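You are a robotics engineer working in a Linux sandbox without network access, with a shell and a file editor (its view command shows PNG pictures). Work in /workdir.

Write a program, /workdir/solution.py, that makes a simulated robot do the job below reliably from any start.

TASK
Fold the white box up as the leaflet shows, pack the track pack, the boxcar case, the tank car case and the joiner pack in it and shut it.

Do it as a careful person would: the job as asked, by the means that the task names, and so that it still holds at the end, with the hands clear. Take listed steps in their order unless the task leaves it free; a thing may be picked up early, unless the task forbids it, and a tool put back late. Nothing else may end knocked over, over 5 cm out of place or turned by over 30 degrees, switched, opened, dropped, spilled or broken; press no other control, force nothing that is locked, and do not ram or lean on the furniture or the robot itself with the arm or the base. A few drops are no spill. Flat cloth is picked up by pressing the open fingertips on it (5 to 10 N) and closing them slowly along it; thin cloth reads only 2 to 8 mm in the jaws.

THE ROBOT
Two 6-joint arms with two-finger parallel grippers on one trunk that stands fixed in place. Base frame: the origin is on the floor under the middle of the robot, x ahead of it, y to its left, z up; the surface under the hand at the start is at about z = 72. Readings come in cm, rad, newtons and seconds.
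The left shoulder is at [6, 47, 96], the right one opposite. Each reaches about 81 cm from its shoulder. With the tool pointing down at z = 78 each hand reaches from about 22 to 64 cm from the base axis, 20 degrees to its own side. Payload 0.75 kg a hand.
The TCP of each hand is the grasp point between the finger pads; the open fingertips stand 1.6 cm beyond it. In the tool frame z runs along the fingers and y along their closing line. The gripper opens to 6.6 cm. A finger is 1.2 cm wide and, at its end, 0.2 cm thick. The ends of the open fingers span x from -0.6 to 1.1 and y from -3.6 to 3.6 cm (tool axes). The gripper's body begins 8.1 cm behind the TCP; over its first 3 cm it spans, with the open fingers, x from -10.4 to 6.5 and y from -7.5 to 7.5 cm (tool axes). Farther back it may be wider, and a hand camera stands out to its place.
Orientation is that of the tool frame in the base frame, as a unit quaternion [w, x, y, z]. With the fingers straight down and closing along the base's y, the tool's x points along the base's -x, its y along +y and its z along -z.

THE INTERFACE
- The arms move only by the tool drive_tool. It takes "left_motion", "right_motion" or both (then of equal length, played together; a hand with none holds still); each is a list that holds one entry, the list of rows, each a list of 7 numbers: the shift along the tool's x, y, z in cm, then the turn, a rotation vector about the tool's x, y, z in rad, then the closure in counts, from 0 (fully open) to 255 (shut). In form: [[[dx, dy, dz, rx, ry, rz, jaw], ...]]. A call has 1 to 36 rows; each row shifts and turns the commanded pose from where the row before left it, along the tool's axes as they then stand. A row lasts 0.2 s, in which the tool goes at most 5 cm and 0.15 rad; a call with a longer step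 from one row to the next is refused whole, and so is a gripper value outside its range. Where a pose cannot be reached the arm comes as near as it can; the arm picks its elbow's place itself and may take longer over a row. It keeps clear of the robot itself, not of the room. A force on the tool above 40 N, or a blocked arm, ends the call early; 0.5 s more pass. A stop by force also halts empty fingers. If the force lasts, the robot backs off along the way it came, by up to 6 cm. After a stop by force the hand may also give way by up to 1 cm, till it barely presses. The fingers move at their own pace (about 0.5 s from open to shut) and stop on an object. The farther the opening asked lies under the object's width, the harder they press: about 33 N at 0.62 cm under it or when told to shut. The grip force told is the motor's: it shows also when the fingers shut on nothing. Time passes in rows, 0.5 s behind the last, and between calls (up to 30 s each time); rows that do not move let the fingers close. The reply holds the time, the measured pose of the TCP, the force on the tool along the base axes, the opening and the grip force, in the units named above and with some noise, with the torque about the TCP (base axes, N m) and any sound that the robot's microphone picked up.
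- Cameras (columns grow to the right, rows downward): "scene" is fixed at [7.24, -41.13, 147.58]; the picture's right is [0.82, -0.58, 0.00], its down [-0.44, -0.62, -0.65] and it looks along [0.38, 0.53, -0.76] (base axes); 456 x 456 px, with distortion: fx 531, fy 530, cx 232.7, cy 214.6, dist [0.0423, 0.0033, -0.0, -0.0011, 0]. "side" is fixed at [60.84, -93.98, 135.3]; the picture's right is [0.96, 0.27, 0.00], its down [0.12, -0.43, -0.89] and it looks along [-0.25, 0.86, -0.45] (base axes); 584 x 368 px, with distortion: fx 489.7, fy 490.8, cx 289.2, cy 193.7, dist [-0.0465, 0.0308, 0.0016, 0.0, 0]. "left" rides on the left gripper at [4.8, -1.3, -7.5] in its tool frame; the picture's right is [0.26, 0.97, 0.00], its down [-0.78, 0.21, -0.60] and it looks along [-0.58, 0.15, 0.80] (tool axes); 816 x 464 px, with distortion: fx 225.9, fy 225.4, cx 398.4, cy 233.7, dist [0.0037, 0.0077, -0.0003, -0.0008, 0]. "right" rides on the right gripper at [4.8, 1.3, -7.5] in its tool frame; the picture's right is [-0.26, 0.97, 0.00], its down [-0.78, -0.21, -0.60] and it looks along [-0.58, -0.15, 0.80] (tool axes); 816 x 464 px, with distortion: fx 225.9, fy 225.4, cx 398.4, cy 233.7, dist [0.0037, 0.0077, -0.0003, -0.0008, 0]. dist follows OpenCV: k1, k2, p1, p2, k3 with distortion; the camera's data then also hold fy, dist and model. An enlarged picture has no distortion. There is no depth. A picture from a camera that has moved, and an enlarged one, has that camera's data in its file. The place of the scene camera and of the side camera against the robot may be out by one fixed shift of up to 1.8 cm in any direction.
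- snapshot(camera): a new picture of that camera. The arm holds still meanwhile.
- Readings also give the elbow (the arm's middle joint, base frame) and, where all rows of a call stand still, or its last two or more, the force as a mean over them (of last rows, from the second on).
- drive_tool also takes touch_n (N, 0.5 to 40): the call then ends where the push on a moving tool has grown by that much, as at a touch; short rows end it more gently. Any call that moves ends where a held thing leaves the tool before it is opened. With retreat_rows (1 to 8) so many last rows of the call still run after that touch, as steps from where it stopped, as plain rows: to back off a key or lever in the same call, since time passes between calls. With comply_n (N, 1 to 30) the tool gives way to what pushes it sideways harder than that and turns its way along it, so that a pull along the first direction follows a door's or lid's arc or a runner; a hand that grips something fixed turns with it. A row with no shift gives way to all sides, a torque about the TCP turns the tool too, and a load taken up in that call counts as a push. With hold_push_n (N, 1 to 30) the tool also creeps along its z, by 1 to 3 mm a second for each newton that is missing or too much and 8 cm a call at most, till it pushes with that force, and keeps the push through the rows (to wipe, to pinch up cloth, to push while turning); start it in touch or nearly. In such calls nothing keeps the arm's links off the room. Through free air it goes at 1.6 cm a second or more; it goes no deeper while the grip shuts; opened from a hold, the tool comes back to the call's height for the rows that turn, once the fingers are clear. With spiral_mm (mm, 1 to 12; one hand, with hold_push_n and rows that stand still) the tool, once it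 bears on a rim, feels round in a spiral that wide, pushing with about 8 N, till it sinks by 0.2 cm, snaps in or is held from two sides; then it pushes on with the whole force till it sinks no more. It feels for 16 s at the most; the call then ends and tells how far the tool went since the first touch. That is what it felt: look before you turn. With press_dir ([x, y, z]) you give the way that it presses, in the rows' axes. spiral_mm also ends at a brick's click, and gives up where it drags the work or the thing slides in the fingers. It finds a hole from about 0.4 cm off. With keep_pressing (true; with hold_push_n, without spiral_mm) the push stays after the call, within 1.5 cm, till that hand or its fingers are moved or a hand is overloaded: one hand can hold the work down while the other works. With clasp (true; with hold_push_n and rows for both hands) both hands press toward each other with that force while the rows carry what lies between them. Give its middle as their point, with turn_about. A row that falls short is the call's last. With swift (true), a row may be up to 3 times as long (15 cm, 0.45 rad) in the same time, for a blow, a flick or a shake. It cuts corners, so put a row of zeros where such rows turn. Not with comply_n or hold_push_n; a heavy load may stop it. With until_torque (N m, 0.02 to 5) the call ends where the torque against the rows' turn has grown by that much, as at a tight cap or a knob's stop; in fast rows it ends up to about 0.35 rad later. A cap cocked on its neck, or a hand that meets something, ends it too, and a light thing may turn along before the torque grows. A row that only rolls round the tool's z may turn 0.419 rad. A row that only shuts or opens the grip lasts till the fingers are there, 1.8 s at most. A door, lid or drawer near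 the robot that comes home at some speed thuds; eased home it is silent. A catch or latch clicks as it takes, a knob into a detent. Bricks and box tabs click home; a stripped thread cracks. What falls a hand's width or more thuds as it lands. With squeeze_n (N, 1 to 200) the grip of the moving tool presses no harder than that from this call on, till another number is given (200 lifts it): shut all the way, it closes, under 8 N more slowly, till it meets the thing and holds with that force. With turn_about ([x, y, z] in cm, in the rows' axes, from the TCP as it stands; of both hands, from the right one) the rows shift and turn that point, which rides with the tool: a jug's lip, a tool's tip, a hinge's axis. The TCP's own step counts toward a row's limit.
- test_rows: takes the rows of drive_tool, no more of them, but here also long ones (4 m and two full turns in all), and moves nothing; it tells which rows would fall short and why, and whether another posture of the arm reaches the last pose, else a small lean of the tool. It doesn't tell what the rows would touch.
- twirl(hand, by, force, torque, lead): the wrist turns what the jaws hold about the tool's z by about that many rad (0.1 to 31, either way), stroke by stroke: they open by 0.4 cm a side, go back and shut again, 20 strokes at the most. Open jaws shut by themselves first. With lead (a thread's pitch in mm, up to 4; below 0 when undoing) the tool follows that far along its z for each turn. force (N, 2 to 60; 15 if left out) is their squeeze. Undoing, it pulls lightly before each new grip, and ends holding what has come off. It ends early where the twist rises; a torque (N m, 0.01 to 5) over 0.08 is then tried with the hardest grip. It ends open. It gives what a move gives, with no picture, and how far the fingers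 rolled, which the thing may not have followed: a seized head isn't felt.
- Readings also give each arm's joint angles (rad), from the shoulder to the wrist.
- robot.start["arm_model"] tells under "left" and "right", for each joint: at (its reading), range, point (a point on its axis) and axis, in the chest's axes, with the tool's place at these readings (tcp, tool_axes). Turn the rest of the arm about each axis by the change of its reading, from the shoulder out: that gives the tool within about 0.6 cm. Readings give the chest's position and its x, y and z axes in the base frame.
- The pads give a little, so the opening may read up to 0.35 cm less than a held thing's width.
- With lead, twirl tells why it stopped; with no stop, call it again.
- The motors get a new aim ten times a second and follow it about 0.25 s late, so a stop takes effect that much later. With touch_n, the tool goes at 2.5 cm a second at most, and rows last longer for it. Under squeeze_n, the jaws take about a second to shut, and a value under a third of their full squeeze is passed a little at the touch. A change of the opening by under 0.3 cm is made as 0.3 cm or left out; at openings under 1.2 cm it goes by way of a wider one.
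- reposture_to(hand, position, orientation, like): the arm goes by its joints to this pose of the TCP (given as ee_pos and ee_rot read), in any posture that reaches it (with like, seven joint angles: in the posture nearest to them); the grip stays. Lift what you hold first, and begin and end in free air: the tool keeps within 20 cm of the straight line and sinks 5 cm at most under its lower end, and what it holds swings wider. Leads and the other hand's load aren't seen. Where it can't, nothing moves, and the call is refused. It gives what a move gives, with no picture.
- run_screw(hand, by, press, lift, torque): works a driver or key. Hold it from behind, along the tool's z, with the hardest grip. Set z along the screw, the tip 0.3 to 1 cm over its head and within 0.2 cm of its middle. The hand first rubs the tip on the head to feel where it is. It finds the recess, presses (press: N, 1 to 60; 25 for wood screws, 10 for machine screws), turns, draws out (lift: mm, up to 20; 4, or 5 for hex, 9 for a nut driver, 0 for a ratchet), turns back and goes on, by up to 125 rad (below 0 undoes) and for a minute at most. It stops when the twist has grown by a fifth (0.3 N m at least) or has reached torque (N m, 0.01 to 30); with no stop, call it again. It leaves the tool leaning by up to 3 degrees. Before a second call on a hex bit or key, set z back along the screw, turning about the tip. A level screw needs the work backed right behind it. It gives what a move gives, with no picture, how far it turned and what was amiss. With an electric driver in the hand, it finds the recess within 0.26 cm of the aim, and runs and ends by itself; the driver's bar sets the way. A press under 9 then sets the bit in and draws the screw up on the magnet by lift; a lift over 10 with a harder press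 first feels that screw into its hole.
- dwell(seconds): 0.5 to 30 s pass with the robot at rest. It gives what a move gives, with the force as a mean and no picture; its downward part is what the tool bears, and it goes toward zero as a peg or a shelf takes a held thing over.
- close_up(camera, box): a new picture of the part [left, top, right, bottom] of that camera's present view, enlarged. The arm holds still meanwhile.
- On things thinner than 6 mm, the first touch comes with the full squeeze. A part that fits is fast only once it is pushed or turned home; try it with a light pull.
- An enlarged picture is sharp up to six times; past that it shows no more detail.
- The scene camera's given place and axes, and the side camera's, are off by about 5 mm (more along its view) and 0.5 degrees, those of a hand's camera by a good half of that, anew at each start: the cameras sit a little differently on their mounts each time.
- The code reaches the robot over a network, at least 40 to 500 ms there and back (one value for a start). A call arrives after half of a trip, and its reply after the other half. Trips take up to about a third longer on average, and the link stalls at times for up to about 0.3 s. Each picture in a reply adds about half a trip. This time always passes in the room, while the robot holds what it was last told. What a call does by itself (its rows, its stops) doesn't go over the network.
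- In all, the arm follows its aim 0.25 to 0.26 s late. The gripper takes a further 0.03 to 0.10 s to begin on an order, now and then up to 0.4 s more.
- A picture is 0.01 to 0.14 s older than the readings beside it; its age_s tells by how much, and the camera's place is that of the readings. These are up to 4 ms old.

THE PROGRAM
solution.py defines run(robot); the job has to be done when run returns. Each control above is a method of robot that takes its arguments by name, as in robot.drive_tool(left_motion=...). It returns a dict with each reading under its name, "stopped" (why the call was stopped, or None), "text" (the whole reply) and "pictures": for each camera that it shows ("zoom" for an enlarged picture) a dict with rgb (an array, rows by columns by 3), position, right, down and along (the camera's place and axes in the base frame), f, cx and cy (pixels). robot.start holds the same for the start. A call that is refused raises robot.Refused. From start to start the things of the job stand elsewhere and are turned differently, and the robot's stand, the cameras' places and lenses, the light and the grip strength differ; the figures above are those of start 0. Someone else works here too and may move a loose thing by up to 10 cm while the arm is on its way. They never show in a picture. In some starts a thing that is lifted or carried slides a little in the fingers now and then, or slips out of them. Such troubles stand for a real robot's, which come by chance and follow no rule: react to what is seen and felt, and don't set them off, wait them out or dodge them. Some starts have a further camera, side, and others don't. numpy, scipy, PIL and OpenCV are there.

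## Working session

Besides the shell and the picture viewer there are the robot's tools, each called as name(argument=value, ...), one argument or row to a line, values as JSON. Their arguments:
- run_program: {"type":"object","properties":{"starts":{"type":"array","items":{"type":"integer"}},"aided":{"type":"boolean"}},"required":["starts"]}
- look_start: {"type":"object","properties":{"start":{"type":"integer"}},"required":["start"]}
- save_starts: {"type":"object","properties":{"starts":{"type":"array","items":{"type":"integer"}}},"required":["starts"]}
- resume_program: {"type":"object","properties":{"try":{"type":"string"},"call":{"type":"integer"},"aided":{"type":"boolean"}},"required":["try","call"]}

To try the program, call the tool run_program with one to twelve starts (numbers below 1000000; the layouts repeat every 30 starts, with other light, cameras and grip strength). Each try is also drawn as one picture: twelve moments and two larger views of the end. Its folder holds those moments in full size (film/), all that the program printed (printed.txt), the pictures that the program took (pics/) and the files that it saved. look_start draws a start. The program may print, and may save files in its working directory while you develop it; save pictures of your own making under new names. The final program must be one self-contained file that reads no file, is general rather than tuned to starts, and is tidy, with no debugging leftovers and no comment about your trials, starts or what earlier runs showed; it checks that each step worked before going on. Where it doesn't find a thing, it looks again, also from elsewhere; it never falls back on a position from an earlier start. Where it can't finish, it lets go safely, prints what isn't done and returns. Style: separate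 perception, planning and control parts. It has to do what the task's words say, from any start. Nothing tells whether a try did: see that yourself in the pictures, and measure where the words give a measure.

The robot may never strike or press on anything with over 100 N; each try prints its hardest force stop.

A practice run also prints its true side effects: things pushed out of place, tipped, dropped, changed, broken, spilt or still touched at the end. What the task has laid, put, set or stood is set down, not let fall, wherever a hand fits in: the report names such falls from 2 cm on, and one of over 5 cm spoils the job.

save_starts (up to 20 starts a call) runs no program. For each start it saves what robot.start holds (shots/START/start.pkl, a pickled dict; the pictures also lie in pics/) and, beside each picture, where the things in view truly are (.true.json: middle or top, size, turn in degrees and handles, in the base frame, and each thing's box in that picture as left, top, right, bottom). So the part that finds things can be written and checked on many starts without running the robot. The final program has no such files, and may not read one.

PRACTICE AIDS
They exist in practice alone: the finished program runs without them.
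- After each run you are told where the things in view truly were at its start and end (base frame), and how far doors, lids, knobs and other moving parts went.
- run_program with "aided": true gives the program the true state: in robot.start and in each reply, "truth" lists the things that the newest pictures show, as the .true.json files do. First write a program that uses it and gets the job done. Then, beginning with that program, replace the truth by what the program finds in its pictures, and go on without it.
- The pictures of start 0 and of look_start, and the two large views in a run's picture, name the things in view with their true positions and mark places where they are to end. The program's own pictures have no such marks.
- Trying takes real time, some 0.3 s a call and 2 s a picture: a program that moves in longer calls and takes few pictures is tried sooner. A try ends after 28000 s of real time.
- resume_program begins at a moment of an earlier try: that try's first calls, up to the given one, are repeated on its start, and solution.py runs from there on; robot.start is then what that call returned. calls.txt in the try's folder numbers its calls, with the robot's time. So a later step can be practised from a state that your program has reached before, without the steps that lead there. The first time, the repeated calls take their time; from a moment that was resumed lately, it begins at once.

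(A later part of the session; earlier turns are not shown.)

```bash
cd /workdir; sed -n 330,610p dev/f/c_planning.py
```

```text
        self.edge, self.wall, self.leaflet, self.slabs = edge, wall, Box(*leaflet), {}

    def gaps(self, points, ignore=()):
        """Roughly how far each point is from the nearest of these things."""
        x, y, z = np.moveaxis(points, -1, 0)
        a, b, _ = np.moveaxis(self.leaflet.local(points), -1, 0)
        deck = np.maximum(x - 18, z - 11.7)
        gaps = [np.where((z < 5.8) & (x > 9), np.maximum(deck, 1), deck), self.wall - y,
                np.maximum(np.maximum(0.45 * z - 0.9 * a, np.abs(b) - 21), z - 26.5)]
        gaps += [np.maximum(slab.outside(points), 2 * (z - slab.top))
                 for name, slab in self.slabs.items() if name not in ignore]
        return np.min(gaps, 0)

    def ease(self, arm, p, R, w, ignore=()):
        """How much room an arm has in each of a stack of poses: cm, or tenths of a rad at its joints. And the joints."""
        q = arm.kin.inverse(p, R)
        ease = np.minimum(10 * arm.kin.margin(q), EASY)
        fine = ease > -0.5
        points = p[fine][:, None] + hand_points(w) @ np.swapaxes(R[fine], 1, 2)
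        footing = np.where(points[..., 2] < 0.5, points[..., 0] - self.edge, EASY)
        ease[fine] = np.minimum(ease[fine], np.minimum(self.gaps(points, ignore), footing).min(1, initial=EASY))
        return ease, q

    def rate(self, way, places, paths, ignore=()):
        """How well a way would do with the frame of its paths at each of these places."""
        ratings = np.full(len(places), EASY if way.cost < EASY else -1)
        spins = Rotation.from_euler('z', places[:, 2:], degrees=True).as_matrix()
        for arm, goals in paths:
            last = np.full((len(places), 6), np.nan)
            for goal in goals:
                live = np.flatnonzero(ratings > -0.5)
                p = spins[live] @ goal['p'] + places[live] * [1, 1, 0]
                ease, q = self.ease(arm, p, spins[live] @ goal['R'], goal['w'], ignore)
                ratings[live] = np.minimum(ratings[live], np.where((np.abs(q - last[live]) > 2.3).any(1), -1, ease))
                last[live] = q
        return np.minimum(np.where(ratings > 0, ratings * (1 - way.cost / EASY), ratings - way.cost), way.limit)

    def fitness(self, way, box, places=None):
        """How well a way would do with the box at each of these places, or where it is."""
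        ratings = self.rate(way, box.place[None] if places is None else places, way.poses(box.moved((0, 0, 0))))
        return ratings[0] if places is None else ratings

    def holding(self, box):
        """This room with the open box among the things that stand in it."""
        room = copy.copy(self)
        room.slabs = {**self.slabs, 'box': Slab((18.6, 17.2, 5.3), place=box.place),
                      'lid': Slab((18, 18, 17), place=box.at(0, 19) + box['yaw'] * Z)}
        return room

    def access(self, way, shifts=np.zeros((1, 3))):
        """How well a way can get at its pack, after each of these shifts of it."""
        ignore = ['board', *(self.slabs if way.pack.base == FLOOR else [way.name])]
        return self.rate(way, shifts, [(way.arm, way.reaches())], ignore)

    def raking(self, rakes, stows):
        """The best way to rake a pack, and the shift that makes it easy for one of the stows."""
        name, pack, shifts = rakes[0].name, rakes[0].pack, around(0, (15, 15, 0), (1.5, 1.5, 1))
        lengths, ends = np.linalg.norm(shifts, axis=1), pack.place * [1, 1, 0] + shifts
        none, ignore = lengths.argmin(), [name, 'board'] if pack.base > 0 else [name]
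        start, *later = (self.gaps(pack.outline() * [1, 1, 0] + t * shifts[:, None], ignore).min(1)
                         for t in np.linspace(0, 1, 7))
        footing = -self.slabs['board'].outside(ends) - 2 if pack.base > 0 else ends[:, 0] - self.edge - 6
        free = (np.min(later, 0) > np.minimum(start, 0.6) - 0.1) & (footing > min(0, footing[none])) & (lengths > 2.5)
        reaches = np.array([self.access(way, shifts) for way in rakes])
        reaches = np.minimum(reaches, reaches[:, none, None])
        gains = np.minimum(np.max([self.access(stow, shifts) for stow in stows], 0), 1.5) - lengths / 25
        merit = np.where(free & (reaches > 0), gains + np.minimum(reaches, 0.7), -np.inf)
        if np.isinf(merit.max()):
            raise Trouble(f'no hand can reach the {name}')
        way, shift = np.unravel_index(merit.argmax(), merit.shape)
        return rakes[way], shifts[shift]

    def best(self, ways, box, places=None):
        return np.max([self.fitness(way, box, places) for way in ways], 0)

    def choose(self, ways, box):
        ratings = [self.fitness(way, box) for way in ways]
        if max(ratings, default=-1) < 0:
            raise Trouble('no hand can reach the work')
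        return ways[np.argmax(ratings)]

    def space(self, box, places):
        """How much room the box itself has at each place."""
        points = border(box.moved((0, 0, 0)))[::3]
        return np.minimum(self.gaps(placed(points, places)).min(1), places[:, 0] - self.edge - 4)

    def prospects(self, box, ways, movers):
        """The box's place and those that a mover could get it to, and how well the best of the ways would do at each."""
        places = PLACES
        if isinstance(movers[0], Drag):
            places = np.unique(PLACES * [1, 1, 0] + box['yaw'] * Z, axis=0)
        ratings = self.best(ways, box, places)
        places, ratings = places[ratings > 0], ratings[ratings > 0]
        reaches = [np.minimum(self.fitness(way, box), self.fitness(way, box, places)) for way in movers]
        spaces = [self.space(box, places), self.space(box, (places + box.place) / 2) + 1]
        here = min(self.best(ways, box), self.space(box, box.place[None])[0] + 1)
        return np.r_[[box.place], places], np.r_[here, np.min([ratings, 2 * np.max(reaches, 0), *spaces], 0)]

    def site(self, box, ways, movers, wishes=(), near=None, staying=0.4):
        """Where the box should be for one of the ways, and if it can be for the wishes too."""
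        places, ratings = self.prospects(box, ways, movers)
        if ratings.max() <= 0:
            raise Trouble('there is no room for the next step')
        distances = np.linalg.norm((places - (box.place if near is None else near)) * [1, 1, 0.3], axis=1)
        merit = np.minimum(ratings, 2) - distances / 40
        merit[0] += staying * min(1, 1.5 * ratings[0])
        for wish in wishes:
            merit += 0.4 * (ratings > 1.2) * (self.best(wish, box, places) > FAIR)
        return places[np.argmax(np.where(ratings > 0, merit, -np.inf))]


def overhead(hands, box, gap):
    """Whether each of a stack of hands (as points) keeps `gap` above whatever of the box is near it."""
    tall = border(box)[::3]
    tall = tall[tall[:, 2] > hands[..., 2].min() - gap]
    near = np.linalg.norm(hands[..., None, :2] - tall[:, :2], axis=-1) < 7
    return ~(near & (hands[..., None, 2] < tall[:, 2] + gap)).any((1, 2))


def route(room, box, arm, goal, other):
    """Goals that lead the hand up, across by its joints and down to the goal, clear of the room, box and other hand."""
    w, middle = goal.get('w', arm.w), np.array([35, 28 if arm.name == 'left' else -24])

    def above(p, R, height, inward):
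        for extra in (0, 2, 4, 7, 11):
            point = np.r_[p[:2] + inward * (middle - p[:2]), max(p[2], height)] + extra * unit(arm.kin.shoulder - p)
            q = arm.kin.inverse(point, R)
            if arm.kin.margin(q) > -0.02:
                return [dict(q=q, w=w)]
        return []

    def clearance(stops):
        path = [a['q'] + (b['q'] - a['q']) * t for a, b in zip(stops, stops[1:]) for t in np.linspace(0, 1, 9)]
        hands = np.array([p + hand_points(max(w, arm.w)) @ R.T for p, R in map(arm.kin.forward, path)])
        gap = min(room.gaps(hands).min(), hands[..., 2].min() - 3, apart(hands, other).min(), 1.5)
        return gap - 2 * (not overhead(hands, box, 1.5).all())

    ends, options = ((arm.p, arm.R), (goal['p'], goal['R'])), []
    for height, inward in (7, 0), (10, 0), (15, 0), (12, 0.4), (22, 0), (22, 0.4), (22, 0.8), (29, 0.4), (29, 0.8):
        stops = above(*ends[0], height, 0) + above(*ends[1], height, 0)
        if len(stops) == 2:
            stops[1:1] = [stop for end in ends if inward for stop in above(*end, height, inward)]
            options.append((clearance(stops) - 0.01 * len(options), stops))
            if options[-1][0] > 1.2:
                break
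    if not options:
        raise Trouble(f'the {arm.name} hand finds no way to {np.round(goal["p"])}')
    first, *rest = max(options, key=lambda option: option[0])[1]
    return [dict(p=arm.kin.forward(first['q'])[0], F=0 * Z), *rest, goal]


class Lookouts:
    """Poses from which an arm can look at the table."""

    def __init__(self, arm, room):
        p = grid(np.arange(24, 63, 6.0), np.arange(-34, 56, 6.0), (9.5, 16, 23, 30))
        bearings = Rotation.from_euler('z', np.arctan2(*(p - arm.kin.shoulder).T[1::-1])[:, None]).as_matrix()
        stances = [turn(Z, swing) @ turn(Y, -tilt) @ DOWN @ turn(Z, spin) for spin in range(-150, 151, 50)
                   for tilt, swing in ((0, 0), (25, 0), (25, 55), (25, -55), (45, 0), (45, 35), (45, -35))]
        p, R = np.tile(p, (len(stances), 1)), np.concatenate([bearings @ stance for stance in stances])
        ease, q = room.ease(arm, p, R, OPEN)
        hands = p[:, None] + hand_points(OPEN) @ np.swapaxes(R, 1, 2)
        fine = (ease > 2) & (hands[..., 2].min(1) > 7.5) & (np.abs(q[:, 3]) < 1.3)
        self.arm, self.p, self.R, self.q, self.hands = arm, p[fine], R[fine], q[fine], hands[fine]

    def sights(self, points, sample):
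        """From each pose: the lines of sight to these points, and which of them a view like `sample` would show."""
        position, axes = self.arm.eye.seat
        lines = (points - (self.p + self.R @ position)[:, None]).astype(np.float32)
        pixels = sample.project(lines @ (self.R @ axes).astype(np.float32), (np.float32(0), np.eye(3, dtype=np.float32)))
        inner = np.pad(~sample.fingers[12:-12, 12:-12], 12)
        return lines, sample.pick(inner, pixels)

    def seconds(self, q):
        change = np.abs(self.q - q)
        return np.maximum(3 * change[:, :3].sum(1), change[:, 3:].sum(1))

    def pick(self, merit, box, taken):
        """The best pose that keeps off the box and off the other hand."""
        for k in np.argsort(-merit)[:600]:
            if overhead(self.hands[k:k + 1], box, 2.5)[0] and apart(self.hands[k:k + 1], taken)[0] > 8:
                return k
        raise Trouble(f'the {self.arm.name} hand has nowhere to look from')

    def goals(self, picks):
        return [dict(p=self.p[k], R=self.R[k], w=OPEN) for k in picks]

    def varied(self, box, sample, count):
        """Views of the flat blank in postures as unlike as can be."""
        _, seen = self.sights(placed(flat_outline()[0][::3], box.place[None])[0], sample)
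        counts = seen.sum(1) * (self.p[:, 2] < 25)
        fine = np.flatnonzero(counts >= min(24, np.percentile(counts, 92)))
        q = self.q[fine] * [2, 2, 2, 1, 1, 0.6]
        picks = [np.linalg.norm(q - q.mean(0), axis=1).argmin()]
        while len(picks) < count:
            picks.append(np.linalg.norm(q[:, None] - q[picks], axis=2).min(1).argmax())
        rest, order = list(fine[picks]), []
        while rest:
            order.append(rest.pop(self.seconds(self.q[order[-1]] if order else self.arm.q)[rest].argmin()))
        return self.goals(order)

    def telling(self, box, names, sample, taken, earlier):
        """Two more overviews that tell most about the box's place and the named creases, for the way that they take."""
        use = np.flatnonzero((RIM | family(['wall top', 'lid'])) & ~buried(box))[::4]
        points, R = border(box)[use], frames(box)[0][BORDER_PANEL[use]]
        outs = np.einsum('nij,nj->ni', R, BORDER_OUT[use])
        nudges = {'x': 0.1, 'y': 0.1, 'yaw': 0.5, **dict.fromkeys(names, 1.5)}
        motions = np.array([border(box.but({key: box[key] + size}))[use] - points for key, size in nudges.items()], np.float32)
        lines, seen = self.sights(points, sample)
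        ranges, planes = np.linalg.norm(lines, axis=2), np.cross(lines, np.cross(outs, R[..., 2]).astype(np.float32))
        level = (np.abs(R[:, 2, 2]) > 0.6) & ((lines * R[..., 2]).sum(2) * np.sign(R[:, 2, 2]) < -0.4 * ranges)
        seen &= (ranges > 17) & (level | RIM[use] & ((lines * outs).sum(2) < -0.45 * ranges))
        gains = seen / np.hypot(ranges / 300, 0.1) / (np.linalg.norm(planes, axis=2) + 0.3 * ranges)
        J = np.einsum('cni,kni->ckn', planes * gains[..., None], motions)
        facts, known, picks = J @ np.swapaxes(J, 1, 2), np.eye(len(nudges)), []
        overview = 6 * (seen * np.minimum(1, 35 / ranges)).mean(1)
        for _ in range(2):
            merit = overview + np.linalg.slogdet(known + facts)[1] * 3 / len(nudges)
            merit -= 0.3 * self.seconds(self.q[picks[-1]] if picks else self.arm.q)
            for p in [*earlier, *self.p[picks]]:
                merit[np.linalg.norm(self.p - p, axis=1) < 10] = -np.inf
            picks.append(self.pick(merit, box, taken))
            known = known + facts[picks[-1]]
        return self.goals(picks)

    def over(self, points, box, sample, taken, count):
        """Steep views of as many of these points as can be had, from places apart."""
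        lines, seen = self.sights(points, sample)
        ranges, picks = np.linalg.norm(lines, axis=2), []
        worth = seen * (-lines[..., 2] / ranges) * np.minimum(1, 28 / ranges)
        need = np.ones(len(points))
        for _ in range(count):
            merit = worth @ need / len(points) - 0.015 * self.seconds(self.q[picks[-1]] if picks else self.arm.q)
            for k in picks:
                merit[np.linalg.norm(self.p - self.p[k], axis=1) < 10] = -np.inf
            picks.append(self.pick(merit, box, taken))
            need = need * (1 - 0.6 * worth[picks[-1]])
        return self.goals(picks)


class Repertoire:
    """All the ways to choose from, step by step."""

    def __init__(self, left, right):
        self.left, self.right, self.arms = left, right, (left, right)

    def movers(self, box):
        sides = [side for side, name in ((1, 'right side'), (-1, 'left side')) if box[name] > 70]
        if not sides:
            return Drag.all(arm=self.arms, spin=(0, 90, 180, 270))
        if box['back wall'] + box['lid'] > 70:
            return Pinch.all(arm=self.arms, side=sides, v=[-4], lean=(25, 40), flip=(1, -1))
        return Pinch.all(arm=self.arms, side=sides, v=(-4, 4), lean=(0, -25, 25), flip=(1, -1))

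    def straddles(self, name):
        span = 5 if name == 'lid flap' else 3
        return Straddle.all(arm=self.arms, name=[name], along=(0, -span, span), flip=(1, -1))

    def twists(self, side, end):
        pins = Pin.all(arm=[self.right], side=[side], toward=(45, 70) if side > 0 else (60, 85, 110, 130), tilt=(20, 35, 48))
        return Twist.all(arm=[self.left], side=[side], end=[end], flip=(1, -1), pin=pins)

    def curls(self, first, pinches=None):
        pinches = pinches or Pinch.all(arm=[self.left], side=[1], v=(3, 5), lean=[0], flip=(1, -1))
        return Curl.all(arm=[self.right], first=[first], pinch=pinches, tilt=(22,) if first else (22, 30))

    def scoops(self):
        return Scoop.all(left=[self.left], right=[self.right], tilt=(25, 35))

    def shuts(self):
        return Shut.all(left=[self.left], right=[self.right], tilt=(0, 12, 24))

    def stows(self, name, pack):
        return Stow.all(arm=self.arms, name=[name], pack=[pack], lean=(0, 15, -15, 30, -30), flip=(1, -1),
                        half=(0, 180), roll=(0, 8, -8))

    def rakes(self, name, pack):
        return Rake.all(arm=self.arms, name=[name], pack=[pack], tilt=(0, 15, 30, 45))
```

```bash
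cd /workdir; cat dev/f/d_control.py
```

```text
# ======================================================================================================================
# Control
# ======================================================================================================================

FRICTION = np.array([4.5, 10, 7, 3, 3, 5]) * 1e-3
STIFFNESS = np.array([80.0, 270, 240, 30, 80, 20])
STILL = {}


class Arm:
    """Moves one hand through goals, making up for joint offsets, sag, friction and give.

    A goal is a dict with any of: p and R (pose) or q (joint angles), w (opening), F (force to exert).
    """

    def __init__(self, rig, name):
        self.rig, self.name = rig, name
        self.nominal = Kinematics(rig.reply['arm_model'][name], np.round(rig.reply['chest position']) - TABLE)
        self.eye = Eye(self.nominal, rig.reply['pictures'][name], *self.reading())
        self.w, self.adrift = OPEN, True
        self.sync()

    @property
    def kin(self):
        return self.eye.kin

    def reading(self):
        R = Rotation.from_quat(np.roll(self.rig.reply[self.name + '_ee_rot'], -1)).as_matrix()
        return np.array(self.rig.reply[self.name + '_ee_pos']) - TABLE + TIP * R[:, 2], R

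    def joints(self):
        return self.nominal.inverse(*self.reading())

    def pose(self):
        return self.kin.forward(self.joints())

    @property
    def width(self):
        return self.rig.reply[self.name + '_grip_width']

    def sync(self):
        """Takes the measured pose as the one aimed at, as the robot does after a stop."""
        self.q, self.command = self.joints(), self.reading()
        self.p, self.R = self.pose()
        self.F, self.lead, self.bias = np.zeros(3), np.zeros(6), np.zeros(6)

    def anchor(self):
        """Rises a little with an absolute command, from which the rows' steps count."""
        self.sync()
        q = self.solve(self.p + Z, self.R)
        tip, R = self.aim(q, self.F)
        self.rig.call('reposture_to', hand=self.name, position=(tip - TIP * R[:, 2] + TABLE).tolist(),
                      orientation=np.roll(Rotation.from_matrix(R).as_quat(), 1).tolist(),
                      like=list(self.rig.reply[self.name + '_joint angles']))
        self.q, self.p, self.command, self.adrift = q, self.p + Z, (tip, R), False

    def solve(self, p, R):
        q = self.kin.inverse(p, R)
        if self.kin.margin(q) < -0.03:
            raise Trouble(f'the {self.name} hand cannot reach {np.round(p, 1)}')
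        return q

    def aim(self, q, force):
        """The pose to command so that the joints truly come to `q` while the fingertips exert `force`."""
        p, R, points, axes = self.kin.chain(q)
        upper, fore, hand = unit(points[2] - points[1]), unit(points[3] - points[2]), R[:, 2]
        levers = np.array([0 * hand, 18 * upper + 6 * fore + 3 * hand, 11 * fore + hand, 7 * hand, 6 * hand, 0 * hand])
        sag = (np.cross(levers, -Z) * axes).sum(1) * 1e-3
        give = np.cross(axes, p - points) @ force / 100 / STIFFNESS
        return self.nominal.forward(q - sag + give + self.lead + self.bias)

    def row_count(self, goal, step, swing):
        if 'q' in goal:
            change = np.abs(goal['q'] - self.q)
            return max(change[:3].sum() * 60 / step, change[3:].sum() / swing / 1.5)
        return max(np.linalg.norm(goal.get('p', self.p) - self.p) / step,
                   np.linalg.norm(rotvec(self.R.T @ goal.get('R', self.R))) / swing,
                   np.linalg.norm(goal.get('F', self.F) - self.F) / 10)

    def aims(self, goal, count):
        """The commanded poses and openings that lead to a goal in `count` even steps."""
        p, R = self.kin.forward(goal['q']) if 'q' in goal else (goal.get('p', self.p), goal.get('R', self.R))
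        w, force, twist = goal.get('w', self.w), goal.get('F', self.F), rotvec(self.R.T @ R)
        start, aims = self.q, []
        for t in np.arange(1, count + 1) / count:
            if 'q' in goal:
                q = start + (goal['q'] - start) * t
            else:
                q = self.solve(self.p + (p - self.p) * t, self.R @ rotation(twist * t))
            if np.abs(q - self.q).max() > 1:
                raise Trouble(f'the {self.name} wrist would have to flip')
            self.lead, self.q = np.clip(self.lead + 3 * (q - self.q), -FRICTION, FRICTION), q
            aims.append((*self.aim(q, self.F + (force - self.F) * t), self.w + (w - self.w) * t))
        self.p, self.R, self.w, self.F = p, R, w, force
        return aims

    def encode(self, aims):
        rows = []
        for p, R, w in aims:
            (p0, R0), self.command = self.command, (p, R)
            shift = R0.T @ (p - TIP * R[:, 2] - p0 + TIP * R0[:, 2])
            rows.append(np.r_[shift, rotvec(R0.T @ R), np.clip(255 * (1 - w / OPEN), 0, 255)].tolist())
        return [rows]

    def go(self, *goals, **options):
        self.rig.play(*[{self: goal} for goal in goals], **options)

    def settle(self, rounds=2, tolerance=0.1):
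        """Works off what the joints' friction has left of the way."""
        for _ in range(rounds):
            if np.linalg.norm(self.pose()[0] - self.p) < tolerance:
                return
            error = self.q - self.joints()
            lead = np.sign(error) * FRICTION
            off = np.abs(error) > 1e-3 * np.array([1, 1, 1, 2, 2, 4])
            gain = np.where(np.abs(lead - self.lead) < 0.5 * FRICTION, 0.9, 0.4)
            self.bias, self.lead = self.bias + off * gain * error, np.where(off, lead, self.lead)
            self.go(STILL)

    def bear(self, low, high):
        """Changes the downward push, if it has to, so that it reads between `low` and `high`."""
        felt = self.rig.reply[self.name + '_force'][2]
        if not low <= felt <= high:
            self.go(dict(F=self.F + (felt - np.clip(felt, low + 2, high - 2)) * Z))

    def land(self, goal, push):
        """Comes down on something and presses on it."""
        self.go(lifted(goal, 1.4), STILL)
        self.settle()
        self.go(dict(goal, F=-push * Z), step=0.7)

    def let_go(self, distance, w=2.5):
        self.go(dict(w=w), STILL, dict(p=self.p - distance * self.R[:, 2], F=0 * Z), step=1.5)

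    def travel(self, goals):
        self.bias = np.zeros(6)
        self.go(*goals, STILL, STILL, step=4, swing=0.13)

    def hand(self):
        return self.p + hand_points(self.w) @ self.R.T

    def look(self):
        return View(self.rig.call('snapshot', camera=self.name)['pictures'][self.name], self.eye, self.width)


class Rig:
    """Both arms, and the line to the robot."""

    def __init__(self, robot):
        self.robot, self.reply = robot, robot.start
        self.left, self.right = self.arms = Arm(self, 'left'), Arm(self, 'right')
        self.clicks = 0

    def call(self, name, **arguments):
        try:
            reply = getattr(self.robot, name)(**arguments)
        except self.robot.Refused as refusal:
            raise Trouble(str(refusal)) from None
        if 't' in reply:
            self.reply = reply
            self.clicks += ''.join(re.findall('heard.*', reply['text'])).count('click')
        return reply

    def wait(self, seconds):
        self.call('dwell', seconds=seconds)

    def play(self, *stages, step=3.0, swing=0.1, **options):
        """Plays stages, each a dict of arm to goal, with at most `step` cm and `swing` rad a row."""
        aims = {arm: [] for arm in self.arms if any(arm in stage for stage in stages)}
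        before = {arm: dict(vars(arm)) for arm in aims}
        try:
            for stage in stages:
                count = max(1, *(int(np.ceil(arm.row_count(stage.get(arm, STILL), step, swing) - 1e-6)) for arm in aims))
                for arm in aims:
                    aims[arm] += arm.aims(stage.get(arm, STILL), count)
        except Trouble:
            for arm in aims:
                vars(arm).update(before[arm])
            raise
        self.send(aims, options)

    def send(self, aims, options):
        while any(aims.values()):
            aims = self.split(aims)
            reply = self.call('drive_tool', **{arm.name + '_motion': arm.encode(aims[arm][:36]) for arm in aims},
                              **options)
            done = 36
            if reply['stopped'] and 'left the tool' in reply['stopped']:
                done = min(int(re.search(r'row (\d+)', reply['stopped'])[1]), max(map(len, aims.values())) - 1)
                for arm in self.arms:
                    arm.command = arm.reading()
            elif reply['stopped'] or 'out of reach' in reply['text']:
                for arm in self.arms:
                    arm.sync()
                    arm.adrift = True
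                raise Trouble(reply['stopped'] or 'a pose was out of reach')
            aims = {arm: rest[done:] for arm, rest in aims.items()}

    @staticmethod
    def split(aims):
        """Cuts steps that are too long for one row."""
        rows, last = {arm: [] for arm in aims}, {arm: arm.command for arm in aims}
        for targets in zip(*aims.values()):
            moves = {arm: (p - last[arm][0], rotvec(last[arm][1].T @ R), w) for arm, (p, R, w) in zip(aims, targets)}
            count = 1 + int(max(max(np.linalg.norm(d) / 4.6, np.linalg.norm(r) / 0.145) for d, r, _ in moves.values()))
            for arm, (shift, twist, w) in moves.items():
                p, R = last[arm]
                rows[arm] += [(p + shift * t, R @ rotation(twist * t), w) for t in np.arange(1, count + 1) / count]
                last[arm] = rows[arm][-1][:2]
        return rows
```

```bash
cd /workdir; sed -n 1,300p dev/f/b_perception.py
```

```text
# ======================================================================================================================
# Perception
# ======================================================================================================================

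FINGER = np.array([(0.9, 0, 0), (-0.2, 0, 0), (0.9, 0.25, 0), (-0.2, 0.25, 0), (2.6, 0.2, -7.2), (-2.4, 0.2, -7.2),
                   (-3, 0.2, -9.5), (2.8, 3.0, -6.0), (1.8, 6, -7.2), (-2.6, 8, -9)])
PLACE = ('x', 'y', 'yaw')
FLAPS = {name: (-45 if 'ear' in name else -3, 120) for name in PANELS if name not in ('floor', 'wall top', 'inner wall')}


class Eye:
    """A hand camera, and what it has taught about its arm.

    The values: six joint offsets, the shift (3) and lean (2) of the arm's base, the shift (3) and turn (3) of the camera.
    """

    SPREAD = np.r_[np.radians([2, 2, 2, 3, 3, 3]), [0.2] * 3, np.radians([0.3] * 2), [0.3] * 3, np.radians([0.4] * 3)]

    def __init__(self, nominal, picture, p, R):
        position, axes = self.told(picture)
        self.nominal, self.mount = nominal, (R.T @ (position - p), R.T @ axes)
        self.grey = np.full(3, 128.0)
        self.learn(0 * self.SPREAD)

    def learn(self, values):
        self.values, self.kin = values, self.nominal.skewed(values[:6], values[6:9], values[9:11])
        self.seat = self.mount[0] + values[11:14], rotation(values[14:]) @ self.mount[1]

    @staticmethod
    def told(picture):
        axes = np.stack([picture['right'], picture['down'], picture['along']], 1)
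        return picture['position'] - TABLE, Rotation.from_matrix(axes).as_matrix()

    def joints(self, picture):
        """The joint angles at which a picture was taken."""
        position, axes = self.told(picture)
        R = axes @ self.mount[1].T
        return self.nominal.inverse(position - R @ self.mount[0], R)

    def camera(self, q):
        p, R = self.kin.forward(q)
        return p + R @ self.seat[0], R @ self.seat[1]


class View:
    """One picture of a hand camera: its log brightness, its warmth of colour and where the fingers hide it."""

    def __init__(self, picture, eye, width):
        self.picture, self.eye, self.q = picture, eye, eye.joints(picture)
        self.rgb = cv2.GaussianBlur(picture['rgb'].astype(np.float32), (0, 0), 0.8)
        self.light = np.log(self.rgb.mean(2) + 5)
        self.warmth = cv2.GaussianBlur(np.log((self.rgb[..., 0] + 15) / (self.rgb[..., 2] + 15)), (0, 0), 1.0)
        self.broad = cv2.GaussianBlur(self.light, (0, 0), 2.0)
        hidden = np.zeros(self.light.shape, np.uint8)
        for side in (1, -1):
            pixels = self.project((FINGER + [0, width / 2, 0]) * [1, side, 1], eye.seat)
            cv2.fillConvexPoly(hidden, cv2.convexHull(pixels.clip(-3000, 3000).astype(np.int32)), 1)
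        self.fingers = cv2.dilate(hidden, np.ones((13, 13), np.uint8)) > 0
        self.free = ~self.fingers & (cv2.erode(self.light, np.ones((3, 3), np.uint8)) > np.log(50))
        self.free[[0, -1]] = self.free[:, [0, -1]] = False
        self.shake = np.zeros(6)

    def camera(self, shake=None):
        (position, axes), shake = self.eye.camera(self.q), self.shake if shake is None else shake
        return position + shake[:3], rotation(shake[3:]) @ axes

    def project(self, points, camera):
        d, lens = (points - camera[0]) @ camera[1], self.picture
        depth = np.maximum(d[..., 2], 0.01)
        x, y = np.clip(d[..., 0] / depth, -9, 9), np.clip(d[..., 1] / depth, -9, 9)
        k1, k2, p1, p2, k3 = lens.get('dist', np.zeros(5))
        r2 = np.minimum(x * x + y * y, 6)
        gain = 1 + r2 * (k1 + r2 * (k2 + r2 * k3))
        return np.stack([lens['cx'] + lens['f'] * (x * gain + 2 * p1 * x * y + p2 * (r2 + 2 * x * x)),
                         lens['cy'] + lens.get('fy', lens['f']) * (y * gain + p1 * (r2 + 2 * y * y) + 2 * p2 * x * y)], -1)

    @staticmethod
    def pick(image, pixels):
        """The image's values at the nearest pixels."""
        height, width = image.shape[:2]
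        return image[(pixels[..., 1] + 0.5).clip(0, height - 1).astype(int), (pixels[..., 0] + 0.5).clip(0, width - 1).astype(int)]

    @staticmethod
    def blend(image, pixels):
        """The image's values between pixels, for a two-dimensional array of them."""
        if not pixels.size:
            return np.zeros(pixels.shape[:2])
        return cv2.remap(image, pixels.astype(np.float32), None, cv2.INTER_LINEAR, borderMode=cv2.BORDER_REPLICATE)


def border_samples(spacing=0.6):
    """Points along every panel's border: the panel's number, the point and the way out of the panel."""
    samples = []
    for number, (_, _, _, outline) in enumerate(PANELS.values()):
        corners = np.c_[outline, np.zeros(len(outline))]
        sense = np.sign(np.cross(corners, np.roll(corners, -1, 0))[:, 2].sum())
        for a, b in zip(corners, np.roll(corners, -1, 0)):
            count = int(np.linalg.norm(b - a) / spacing)
            samples += [(number, a + (b - a) * (i + 0.5) / count, sense * cross(unit(b - a), Z)) for i in range(count)]
    return [np.array(column) for column in zip(*samples)]


def panel_map():
    """The flat blank as a raster of panel numbers, 20 cells to the cm, with its origin in the middle."""
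    cells = np.full((1600, 1600), 255, np.uint8)
    for number, (_, _, _, outline) in enumerate(PANELS.values()):
        cv2.fillPoly(cells, [np.round(np.array(outline) * 20 + 800).astype(np.int32)], number)
    return cells


BORDER_PANEL, BORDER_POINT, BORDER_OUT = border_samples()
PANEL_MAP = panel_map()
RIM = View.pick(PANEL_MAP, (BORDER_POINT + 0.9 * BORDER_OUT)[:, :2] * 20 + 800) == 255


def frames(box):
    return [np.array(column) for column in zip(*map(box.frame, PANELS))]


def cast(box, origin, points):
    """For each panel and each ray from `origin` through a point: how far beyond that point they meet, or inf."""
    R, t = frames(box)
    start, end = np.einsum('ki,kij->kj', origin - t, R)[:, None], (points - t[:, None]) @ R
    share = start[..., 2] / (start[..., 2] - end[..., 2] + 1e-9)
    met = View.pick(PANEL_MAP, (start + share[..., None] * (end - start))[..., :2] * 20 + 800)
    hit = (met == np.arange(len(PANELS))[:, None]) & (share > 0)
    return np.where(hit, (share - 1) * np.linalg.norm(points - origin, axis=1), np.inf)


def border(box, local=BORDER_POINT, panel=BORDER_PANEL):
    R, t = frames(box)
    return t[panel] + np.einsum('nij,nj->ni', R[panel], local)


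def family(names):
    """Which points of the border belong to these panels or to those that hang on them."""
    members = set(names)
    for name, (parent, *_) in PANELS.items():
        members |= {name} if parent in members else set()
    return np.array([name in members for name in PANELS])[BORDER_PANEL]


def buried(box):
    """Which points of the border lie inside the doubled front wall or under the shut lid."""
    names = [name for name in ('right front ear', 'left front ear') if min(box[name], box['wall top']) > 60]
    if box['back wall'] + box['lid'] > 170:
        names += ['right back ear', 'left back ear', 'right lid wing', 'left lid wing', 'lid flap']
    return family(names)


class Edges:
    """The points of the box's borders that should show as edges in a view.

    A cut edge that is turned to the camera shows as a thin brown line (`cut`). Other edges show as steps: `sign` is 1
    where the card should be lighter than what lies beyond it, -1 where darker and 0 where that is open. Hollow creases
    show too softly to be of use. Distances across an edge count in grains: a pixel from afar, a millimetre from near.
    """

    def __init__(self, box, view, anywhere=False):
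        camera, (R, t) = view.camera(), frames(box)
        face = np.sign(((camera[0] - t) * R[..., 2]).sum(1))
        normals, out = R[..., 2] * face[:, None], np.einsum('nij,nj->ni', R[BORDER_PANEL], BORDER_OUT)
        normal, sight = normals[BORDER_PANEL], camera[0] - border(box)
        distance = np.linalg.norm(sight, axis=1)
        sight, along = sight / distance[:, None], np.cross(out, normal)
        facing, cut = (normal * sight).sum(1), RIM & ((out * sight).sum(1) > 0.3) & (np.abs(normal[:, 2]) < 0.9)
        local = BORDER_POINT + HALF_CARD * (np.where(RIM, 0.6 * ~cut, 1) * face[BORDER_PANEL])[:, None] * Z
        local += HALF_CARD * ~RIM[:, None] * BORDER_OUT
        points, outward = border(box, local), np.cross(sight, along)
        outward *= np.sign((outward * out).sum(1, keepdims=True)) / np.linalg.norm(outward, axis=1, keepdims=True)
        shown = (anywhere | view.pick(view.free, view.project(points, camera))) & ~buried(box)
        index = np.flatnonzero(shown & ((facing > 0.12) | cut))
        behind = cast(box, camera[0], (points + 0.3 * outward)[index])
        beyond, gap = normals[behind.argmin(0)], behind.min(0, initial=np.inf)
        hollow = (gap < 1.5) & ((beyond * out[index]).sum(1) < 0.5)
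        keep = (cast(box, camera[0], (points - 0.1 * outward)[index]).min(0, initial=np.inf) > -0.5) & (gap > -0.5)
        keep &= cut[index] | np.isinf(gap) | ~hollow & ((normal[index] * beyond).sum(1) < cosd(30))
        step = (normal[index, 2] - np.where(np.isinf(gap), 0.1, beyond[:, 2]))[keep]
        self.view, self.index, self.sign = view, index[keep], np.sign(step) * (np.abs(step) > 0.45)
        self.local, self.out, self.cut, points = (a[self.index] for a in (local, outward, cut, points))
        self.pixels = view.project(points, camera)
        self.along = view.project(points + 0.2 * along[self.index], camera) - self.pixels
        length = np.linalg.norm(self.along, axis=1) + 1e-9
        across = self.along[:, ::-1] * [1, -1] / length[:, None]
        ahead = ((view.project(points + 0.05 * self.out, camera) - self.pixels) * across).sum(1)
        self.across, self.weight = across * np.where(ahead < 0, -1, 1)[:, None], np.minimum(0.75 * length, 1)
        self.grain = np.hypot(0.8, 0.07 * view.picture['f'] / distance[self.index])

    def points(self, box):
        return border(box, self.local, BORDER_PANEL[self.index])

    def strength(self, offsets):
        """How much like its edge the picture looks at these offsets (half a grain apart) from each point."""
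        lines = self.pixels[:, None] + offsets[:, None] * (self.across * self.grain[:, None])[:, None]
        light, warmth = (sum(self.view.blend(image, lines + k * self.along[:, None]) for k in (-1, 0, 1)) / 3
                         for image in (self.view.light, self.view.warmth))
        free, pale = self.view.pick(self.view.free, lines), light - 1.5 * warmth
        drop = (light + 0.5 * warmth)[:, 2:-6] - (light + 0.5 * warmth)[:, 6:-2]
        step = np.where(self.sign[:, None] == 0, 0.6 * np.abs(drop), self.sign[:, None] * drop)
        line = np.minimum(pale[:, :-8], pale[:, 8:]) - pale[:, 4:-4]
        return np.where(self.cut[:, None], 1.5 * line.clip(0) + 0.3 * np.abs(drop), step) * (free[:, 2:-6] & free[:, 6:-2])

    def match(self, reach):
        """Looks up to `reach` grains to either side of each point for the edge."""
        offsets = np.arange(-reach - 3, reach + 3.1, 0.5)
        strength, offsets = self.strength(offsets), offsets[4:-4]
        peaks = (strength[:, 1:-1] >= strength[:, :-2]) & (strength[:, 1:-1] > strength[:, 2:])
        merit = np.minimum(strength[:, 1:-1], 0.3) * peaks / (1 + (offsets[1:-1] / reach) ** 2)
        rows, best = np.arange(len(strength)), merit.argmax(1) + 1
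        a, b, c = (strength[rows, best + k] for k in (-1, 0, 1))
        self.merit, self.offset = merit.max(1), offsets[best] + 0.25 * (a - c) / np.minimum(a - 2 * b + c, -1e-6)
        self.found = self.merit > 0.05
        self.agreeing = self.found & (np.abs(self.offset) < 1.6)
        return self

    def offsets(self, box, camera):
        """By how many grains the points move across their edges with another box or camera."""
        return ((self.view.project(self.points(box), camera) - self.pixels) * self.across).sum(1) / self.grain

    def errors(self, box, camera):
        return ((self.offsets(box, camera) - self.offset) * np.sqrt(self.weight))[self.found]

    def support(self):
        return (self.weight * (np.minimum(self.merit / 0.12, 1) - 0.4)).sum()

    def convincing(self):
        return self.agreeing.sum() > 25 and self.agreeing.mean() > 0.55


def descend(errors, start, prior, spread, scale, rounds=3):
    """Robust least squares: makes the errors (pixels) small, with the values held to `prior` by their `spread`."""
    x = np.array(start, float)
    e = errors(x)
    J = np.stack([(errors(x + d) - e) * 1000 for d in np.diag(spread) / 1000], 1)
    away = begin = (x - prior) / spread
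    for _ in range(2 * rounds):
        weights = 0.3 / (1 + ((e + J @ (away - begin)) / scale) ** 2)
        away = np.linalg.solve(J.T * weights @ J + np.eye(len(x)), J.T * weights @ (J @ begin - e))
    return prior + away * spread


def flat_outline():
    return BORDER_POINT[RIM][::2], BORDER_OUT[RIM][::2]


def placed(points, places):
    """Points of the box's frame at each of many places."""
    c, s = cosd(places[:, 2:]), sind(places[:, 2:])
    return np.stack([places[:, :1] + c * points[:, 0] - s * points[:, 1], places[:, 1:2] + s * points[:, 0] + c * points[:, 1],
                     points[:, 2] + 0 * c], -1).astype(np.float32)


def contrast(view, image, inner, outer, places, height=0.0):
    """For each place, by how much the image is higher at the inner points than at the outer ones (1 each at most).

    Round the top of a thing with a height, an outer point is taken at its foot wherever its side shows.
    """
    camera, image, scores = [part.astype(np.float32) for part in view.camera()], np.where(view.free, image, np.nan), []
    for some in np.array_split(places, len(places) // 1000 + 1):
        inside, outside = placed(inner, some), placed(outer, some)
        if height:
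            outside[..., 2] -= height * (((outside - inside) * (camera[0] - outside)).sum(-1) > 0)
        a, b = (view.pick(image, view.project(points, camera)) for points in (inside, outside))
        scores.append(np.nansum(np.clip(a - b, -1, 1), 1))
    return np.concatenate(scores)


def around(place, span, size):
    return place + grid(*(np.arange(-a, a + b / 2, b) for a, b in zip(span, size)))


def align(box, view):
    """The edges that match once the view has been shifted and turned to fit the box."""
    for reach in (12, 9, 6, 4, 3, 3):
        edges = Edges(box, view).match(reach)
        view.shake = descend(lambda x: edges.errors(box, view.camera(x)), view.shake, np.zeros(6),
                             np.r_[1, 1, 1, 0.06, 0.06, 0.06], reach / 4)
    edges = Edges(box, view).match(3)
    view.shake = np.zeros(6)
    return edges


def find_blank(views):
    """The flat blank's rough place, and its edges as matched in each view."""
    axes = np.arange(22, 64, 1.5), np.arange(-10, 52, 1.5), np.arange(-60, 61, 4.0)
    places, (points, out) = grid(*axes), flat_outline()
    scores = [contrast(view, view.broad / 0.3, points - out, points + out, places) for view in views]
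    cubes = [score.reshape([len(axis) for axis in axes]) for score in scores]
    best = places[sum(ndimage.maximum_filter(cube, (7, 7, 5)) + ndimage.maximum_filter(cube, 3) for cube in cubes).argmax()]
    near = (np.abs(places - best) <= [7.5, 7.5, 12]).all(1)
    return Box(*best), [align(Box(*places[near][score[near].argmax()]), view) for view, score in zip(views, scores)]


def relocate(box, views, loose):
    """The box at the place, anywhere near its last one, where its settled panels stand out best from the table."""
    places, scores = around(box.place, (13.5, 13.5, 45), (1.5, 1.5, 5)), 0
    for view in views:
        edges = Edges(box, view, anywhere=True)
        use = (edges.sign > 0) & ~family(loose)[edges.index]
        points, out = box.local(edges.points(box))[use][::2], (edges.out @ box.R)[use][::2]
```

```bash
cd /workdir; sed -n 300,545p dev/f/b_perception.py
```

```text
        points, out = box.local(edges.points(box))[use][::2], (edges.out @ box.R)[use][::2]
        scores = scores + contrast(view, view.broad / 0.3, points - 1.2 * out, points + 1.2 * out, places)
    return box.moved(places[scores.argmax()])


def locate(box, views, loose):
    """The box at the place, close to its last one, that fits the edges of its settled panels best."""
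    changes, offsets = around(0, (2.4, 2.4, 7), (0.2, 0.2, 0.7)).astype(np.float32), np.arange(-42, 42.1, 0.5)
    scores = -1.5 * np.linalg.norm(changes * [1, 1, 0.3], axis=1)
    for view in views:
        edges = Edges(box, view)
        use = np.flatnonzero(~family(loose)[edges.index])
        if len(use):
            slopes = [edges.offsets(box.moved(box.place + 0.1 * d), view.camera()) * 10 for d in np.eye(3)]
            merit = ndimage.uniform_filter1d(ndimage.maximum_filter1d((edges.strength(offsets) / 0.15).clip(0, 1), 5), 3)
            merit = (merit - merit.mean(1, keepdims=True)) * edges.weight[:, None]
            for k in use:
                scores += merit[k].take((changes @ [2 * slope[k] for slope in slopes] + 80.5).astype(int), mode='clip')
    return box.moved(box.place + changes[scores.argmax()])


def refine(box, views, spreads, reaches):
    """Fits the box's place and some creases (a dict of name to leeway) to the edges near where they are expected."""
    keys = [*PLACE, *spreads]
    spread = np.r_[0.5, 0.5, 2, list(spreads.values()), np.tile([0.0015] * 3, len(views))]
    x = prior = np.r_[[box[key] for key in keys], np.zeros(3 * len(views))]

    def errors(x):
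        shape, shakes = box.but(dict(zip(keys, x))), x[len(keys):].reshape(-1, 3)
        return np.concatenate([m.errors(shape, m.view.camera(np.r_[0, 0, 0, shake])) for m, shake in zip(matches, shakes)])

    for reach in reaches:
        matches = [Edges(box, view).match(reach) for view in views]
        x = descend(errors, x, prior, spread, reach / 4)
        box = box.but(dict(zip(keys, x)))
    return box


def support(box, views, reach):
    return sum(Edges(box, view).match(reach).support() for view in views)


def scan(box, views, ranges):
    """The box with these creases at the angles, within their ranges, that the views bear out best."""
    size, reach = (3.0, 2.5) if len(ranges) == 1 else (5.0, 6)
    tries = grid(*(np.arange(low, high + 1, size) for low, high in ranges.values()))
    scores, shapes = np.array([support(box.but(dict(zip(ranges, angles))), views, reach) for angles in tries]), []
    for _ in range(3):
        best = tries[scores.argmax()]
        scores[np.abs(tries - best).max(1) < 1.5 * size] = -np.inf
        shapes.append(refine(box.but(dict(zip(ranges, best))), views, dict.fromkeys(ranges, 6), (reach + 1, 3)))
    return max(shapes, key=lambda shape: support(shape, views, 2))


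class Evidence:
    """How far some views bear out a box."""

    def __init__(self, box, views):
        matches = [Edges(box, view).match(2) for view in views]
        self.index, weight, sign, cut, out, self.agreeing = (
            np.concatenate([getattr(edges, key) for edges in matches])
            for key in ('index', 'weight', 'sign', 'cut', 'out', 'agreeing'))
        self.weight = weight * np.where(cut | (sign > 0), 1, 0.3)
        self.direction = np.abs(out @ box.R[:, :2]).argmax(1)

    def tally(self, part):
        return self.weight[part] @ self.agreeing[part], self.weight[part].sum()

    def of(self, name):
        """How much is found of the borders that move with a crease, and how much of them is expected to show."""
        return self.tally(family([name])[self.index])

    def confirms(self, name):
        found, expected = self.of(name)
        return found > 0.4 * expected + 1.5

    def denies(self, name):
        found, expected = self.of(name)
        return found < 0.35 * expected - 2

    def share(self):
        """The share of the expected edges that are found: along u or along v, whichever is less."""
        return min((found + 1) / (expected + 4) for found, expected in (self.tally(self.direction == k) for k in (0, 1)))


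def track(box, views, groups, wide=False):
    """Finds the box again. Each of the groups is a dict of creases that may have moved, with their ranges.

    Any other panel that is not where it was is looked for as well.
    """
    loose = [name for ranges in groups for name in ranges]
    if wide:
        box = relocate(box, views, loose)
    box = locate(box, views, loose)
    for ranges in groups + groups[:-1]:
        box = scan(box, views, ranges)
    leeway = {**{name: 2 for name in FLAPS if abs(box[name]) > 5}, **dict.fromkeys(loose, 6)}
    box = refine(box, views, leeway, (4, 3))
    evidence = Evidence(box, views)
    for name in filter(evidence.denies, FLAPS):
        shape = scan(box, views, {name: FLAPS[name]})
        if Evidence(shape, views).confirms(name) and support(shape, views, 2) > support(box, views, 2) + 6:
            box = shape
    return refine(box, views, leeway, (2,))


def calibrate(box, matches, eyes, scales):
    """Fits the flat blank's place and both eyes' values to the matched edges."""
    def adopt(x):
        for eye, values in zip(eyes, np.split(x[3:], len(eyes))):
            eye.learn(values)
        return Box(*x[:3])

    def errors(x):
        blank = adopt(x)
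        return np.concatenate([edges.errors(blank, edges.view.camera()) for edges in matches])

    x = np.r_[box.place, np.ravel([eye.values for eye in eyes])]
    for scale in scales:
        x = descend(errors, x, np.r_[box.place, 0 * x[3:]], np.r_[10, 10, 20, np.tile(Eye.SPREAD, len(eyes))], scale)
    return adopt(x)


def balance(eye, box, views):
    """Learns the table's colour in this eye, from around the flat blank."""
    points, out = flat_outline()
    ring, colours = placed(points + 2 * out, box.place[None])[0], []
    for view in views:
        if view.eye is eye:
            pixels = view.project(ring, view.camera())
            colours.append(view.pick(view.rgb, pixels)[view.pick(view.free, pixels)])
    eye.grey = np.median(np.concatenate(colours), 0)


def top_view(view, image, cells):
    """The image at these points of the room, nan where they are hidden or seen too flatly."""
    camera = view.camera()
    pixels = view.project(cells, camera)
    seen = view.pick(view.free, pixels) & (np.linalg.norm(cells - camera[0], axis=-1) < 3 * camera[0][2])
    return np.where(seen, view.pick(image, pixels), np.nan)


def consensus(maps):
    """The mean of what several views tell, and near zero where few of them do."""
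    return np.nansum(maps, 0) / (np.isfinite(maps).sum(0) + 1)


class Slab:
    """A block that lies flat: its length, width and height, its colour (hue, leeway, strength) and where it rests."""

    def __init__(self, size, colour=None, place=(0, 0, 0), base=0.0, clearness=0.0):
        self.size, self.colour, self.clearness = np.array(size, float), colour, clearness
        self.place, self.base, self.top = np.array(place, float), base, base + size[2]

    def at(self, place, base, clearness=0.0):
        return Slab(self.size, self.colour, place, base, clearness)

    def outside(self, points):
        """How far points lie outside the block, seen from above."""
        return (np.abs(Box(*self.place).local(points)[..., :2]) - self.size[:2] / 2).max(-1)

    def rim(self, grown=0.0):
        """Points round the top's border, moved outward by `grown`, in the block's own frame."""
        a, b = self.size[:2] / 2
        along, across = (np.linspace(-1, 1, int(4 * n) if n < 6 else 24) * (n - 0.3) for n in (a, b))
        return np.r_[grid(along, [-b - grown, b + grown], [self.top]), grid([-a - grown, a + grown], across, [self.top])]

    def outline(self):
        return placed(self.rim(), self.place[None])[0]

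    def tint(self, view):
        """How much each pixel of a view has the block's colour."""
        hue, leeway, strength = self.colour
        red, green, blue = np.moveaxis(np.minimum(view.rgb / view.eye.grey, 245 / view.eye.grey.max()), 2, 0)
        colour = (red - (green + blue) / 2 + 0.866j * (green - blue)) * np.exp(-1j * np.radians(hue))
        gate = np.clip(3 - 3 * np.abs(np.angle(colour, deg=True)) / leeway, 0, 1)
        return (np.clip(1.5 * np.abs(colour) / strength - 0.5, 0, 1) * gate).astype(np.float32)

    def find(self, views, base, near=None):
        """The block where the views show it, resting at height `base`, with how clearly they do (0 to 1)."""
        slab, tints = self.at(self.place, base), [self.tint(view) for view in views]
        if near is None:
            xs, ys = np.arange(12, 80, 0.5), np.arange(-50, 60, 0.5)
            cells = grid(xs, ys, [slab.top]).reshape(len(xs), len(ys), 3)
            mass = consensus([top_view(view, tint, cells) for view, tint in zip(views, tints)])
            near = cells.reshape(-1, 3)[ndimage.gaussian_filter(mass, self.size[0] / 2).argmax()] * [1, 1, 0]

        def scores(places, band):
            inner, outer = slab.rim(-band), slab.rim(band)
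            each = [contrast(view, tint, inner, outer, places, self.size[2]) for view, tint in zip(views, tints)]
            return np.array(each) / len(inner)

        coarse = self.size[0] / 25 + 0.2
        places = around(near, (6 * coarse, 6 * coarse, 90), (coarse, coarse, 7.5))
        places = around(places[scores(places, coarse).sum(0).argmax()], (coarse, coarse, 6), (0.1, 0.1, 1))
        each = scores(places, 0.2)
        total = each.sum(0)
        best = total >= total.max() - 0.01 * abs(total.max())
        return self.at(places[best].mean(0), base, each[:, total.argmax()].max())


PACKS = {'track pack': Slab((11.5, 3.2, 1.8), (54, 17, 0.55)),
         'boxcar case': Slab((7.8, 3.8, 2.1), (2, 21, 0.35)),
         'tank car case': Slab((7.8, 3.8, 2.1), (130, 65, 0.15)),
         'joiner pack': Slab((5.2, 3.6, 2.0), (220, 45, 0.25))}
BOARD = Slab((28.0, 15.0, 0.6), (30, 13, 0.4))


def find_pack(name, views, rests, near=None):
    """A pack on whichever of `rests` it lies, or else on the table."""
    place = PACKS[name].find(views, 0.3, near).place
    base = max([0] + [rest.top for rest in rests if rest.outside(place * [1, 1, 0]) < 0])
    return PACKS[name].find(views, base, place)


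def find_leaflet(views, box):
    """The middle and the yaw of the leaflet's foot, which lies beyond the blank."""
    foot = grid([0], np.linspace(-21, 21, 29), [0])
    place, span, size = np.array([box['x'] + 28, 20, 0]), (18, 34, 24), (1, 2, 3)
    for band in (1.2, 0.8):
        places = around(place, span, size)
        scores = sum(contrast(view, view.broad / 0.25, foot + band * (0.3 * X + Z), foot - band * X, places) for view in views)
        place, span, size = places[scores.argmax()], size, (0.25, 0.5, 0.5)
    return place


def find_table(views, box):
    """The x of the table's near edge and the y of the wall at its left end."""
    xs, ys = np.arange(8, 60, 0.25), np.arange(-20, 100, 0.5)
    cells = grid(xs, ys, [0]).reshape(len(xs), len(ys), 3)
    card = ndimage.binary_dilation(View.pick(PANEL_MAP, box.local(cells)[..., :2] * 20 + 800) < 255, iterations=6)
    light, warmth = (np.where(card, np.nan, [top_view(view, getattr(view, name), cells) for view in views])
                     for name in ('light', 'warmth'))
    step = np.abs(light[:, 3:] - light[:, :-3]) + 2 * np.abs(warmth[:, 3:] - warmth[:, :-3])
    across = consensus(np.minimum(step, 0.1))[:, ys < 60].mean(1)
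    across -= ndimage.median_filter(across, 17)
    edge = xs[np.argmax(across * (xs[:-3] < box['x']))] + 0.4
    groove = np.minimum(light[..., 8:], light[..., :-8]) - light[..., 4:-4]
    along = consensus(np.clip(groove, -0.1, 0.1))[xs > edge].mean(0)
    return edge, ys[4:-4][np.argmax(along * (ys[4:-4] > box['y'] + 25))]
```

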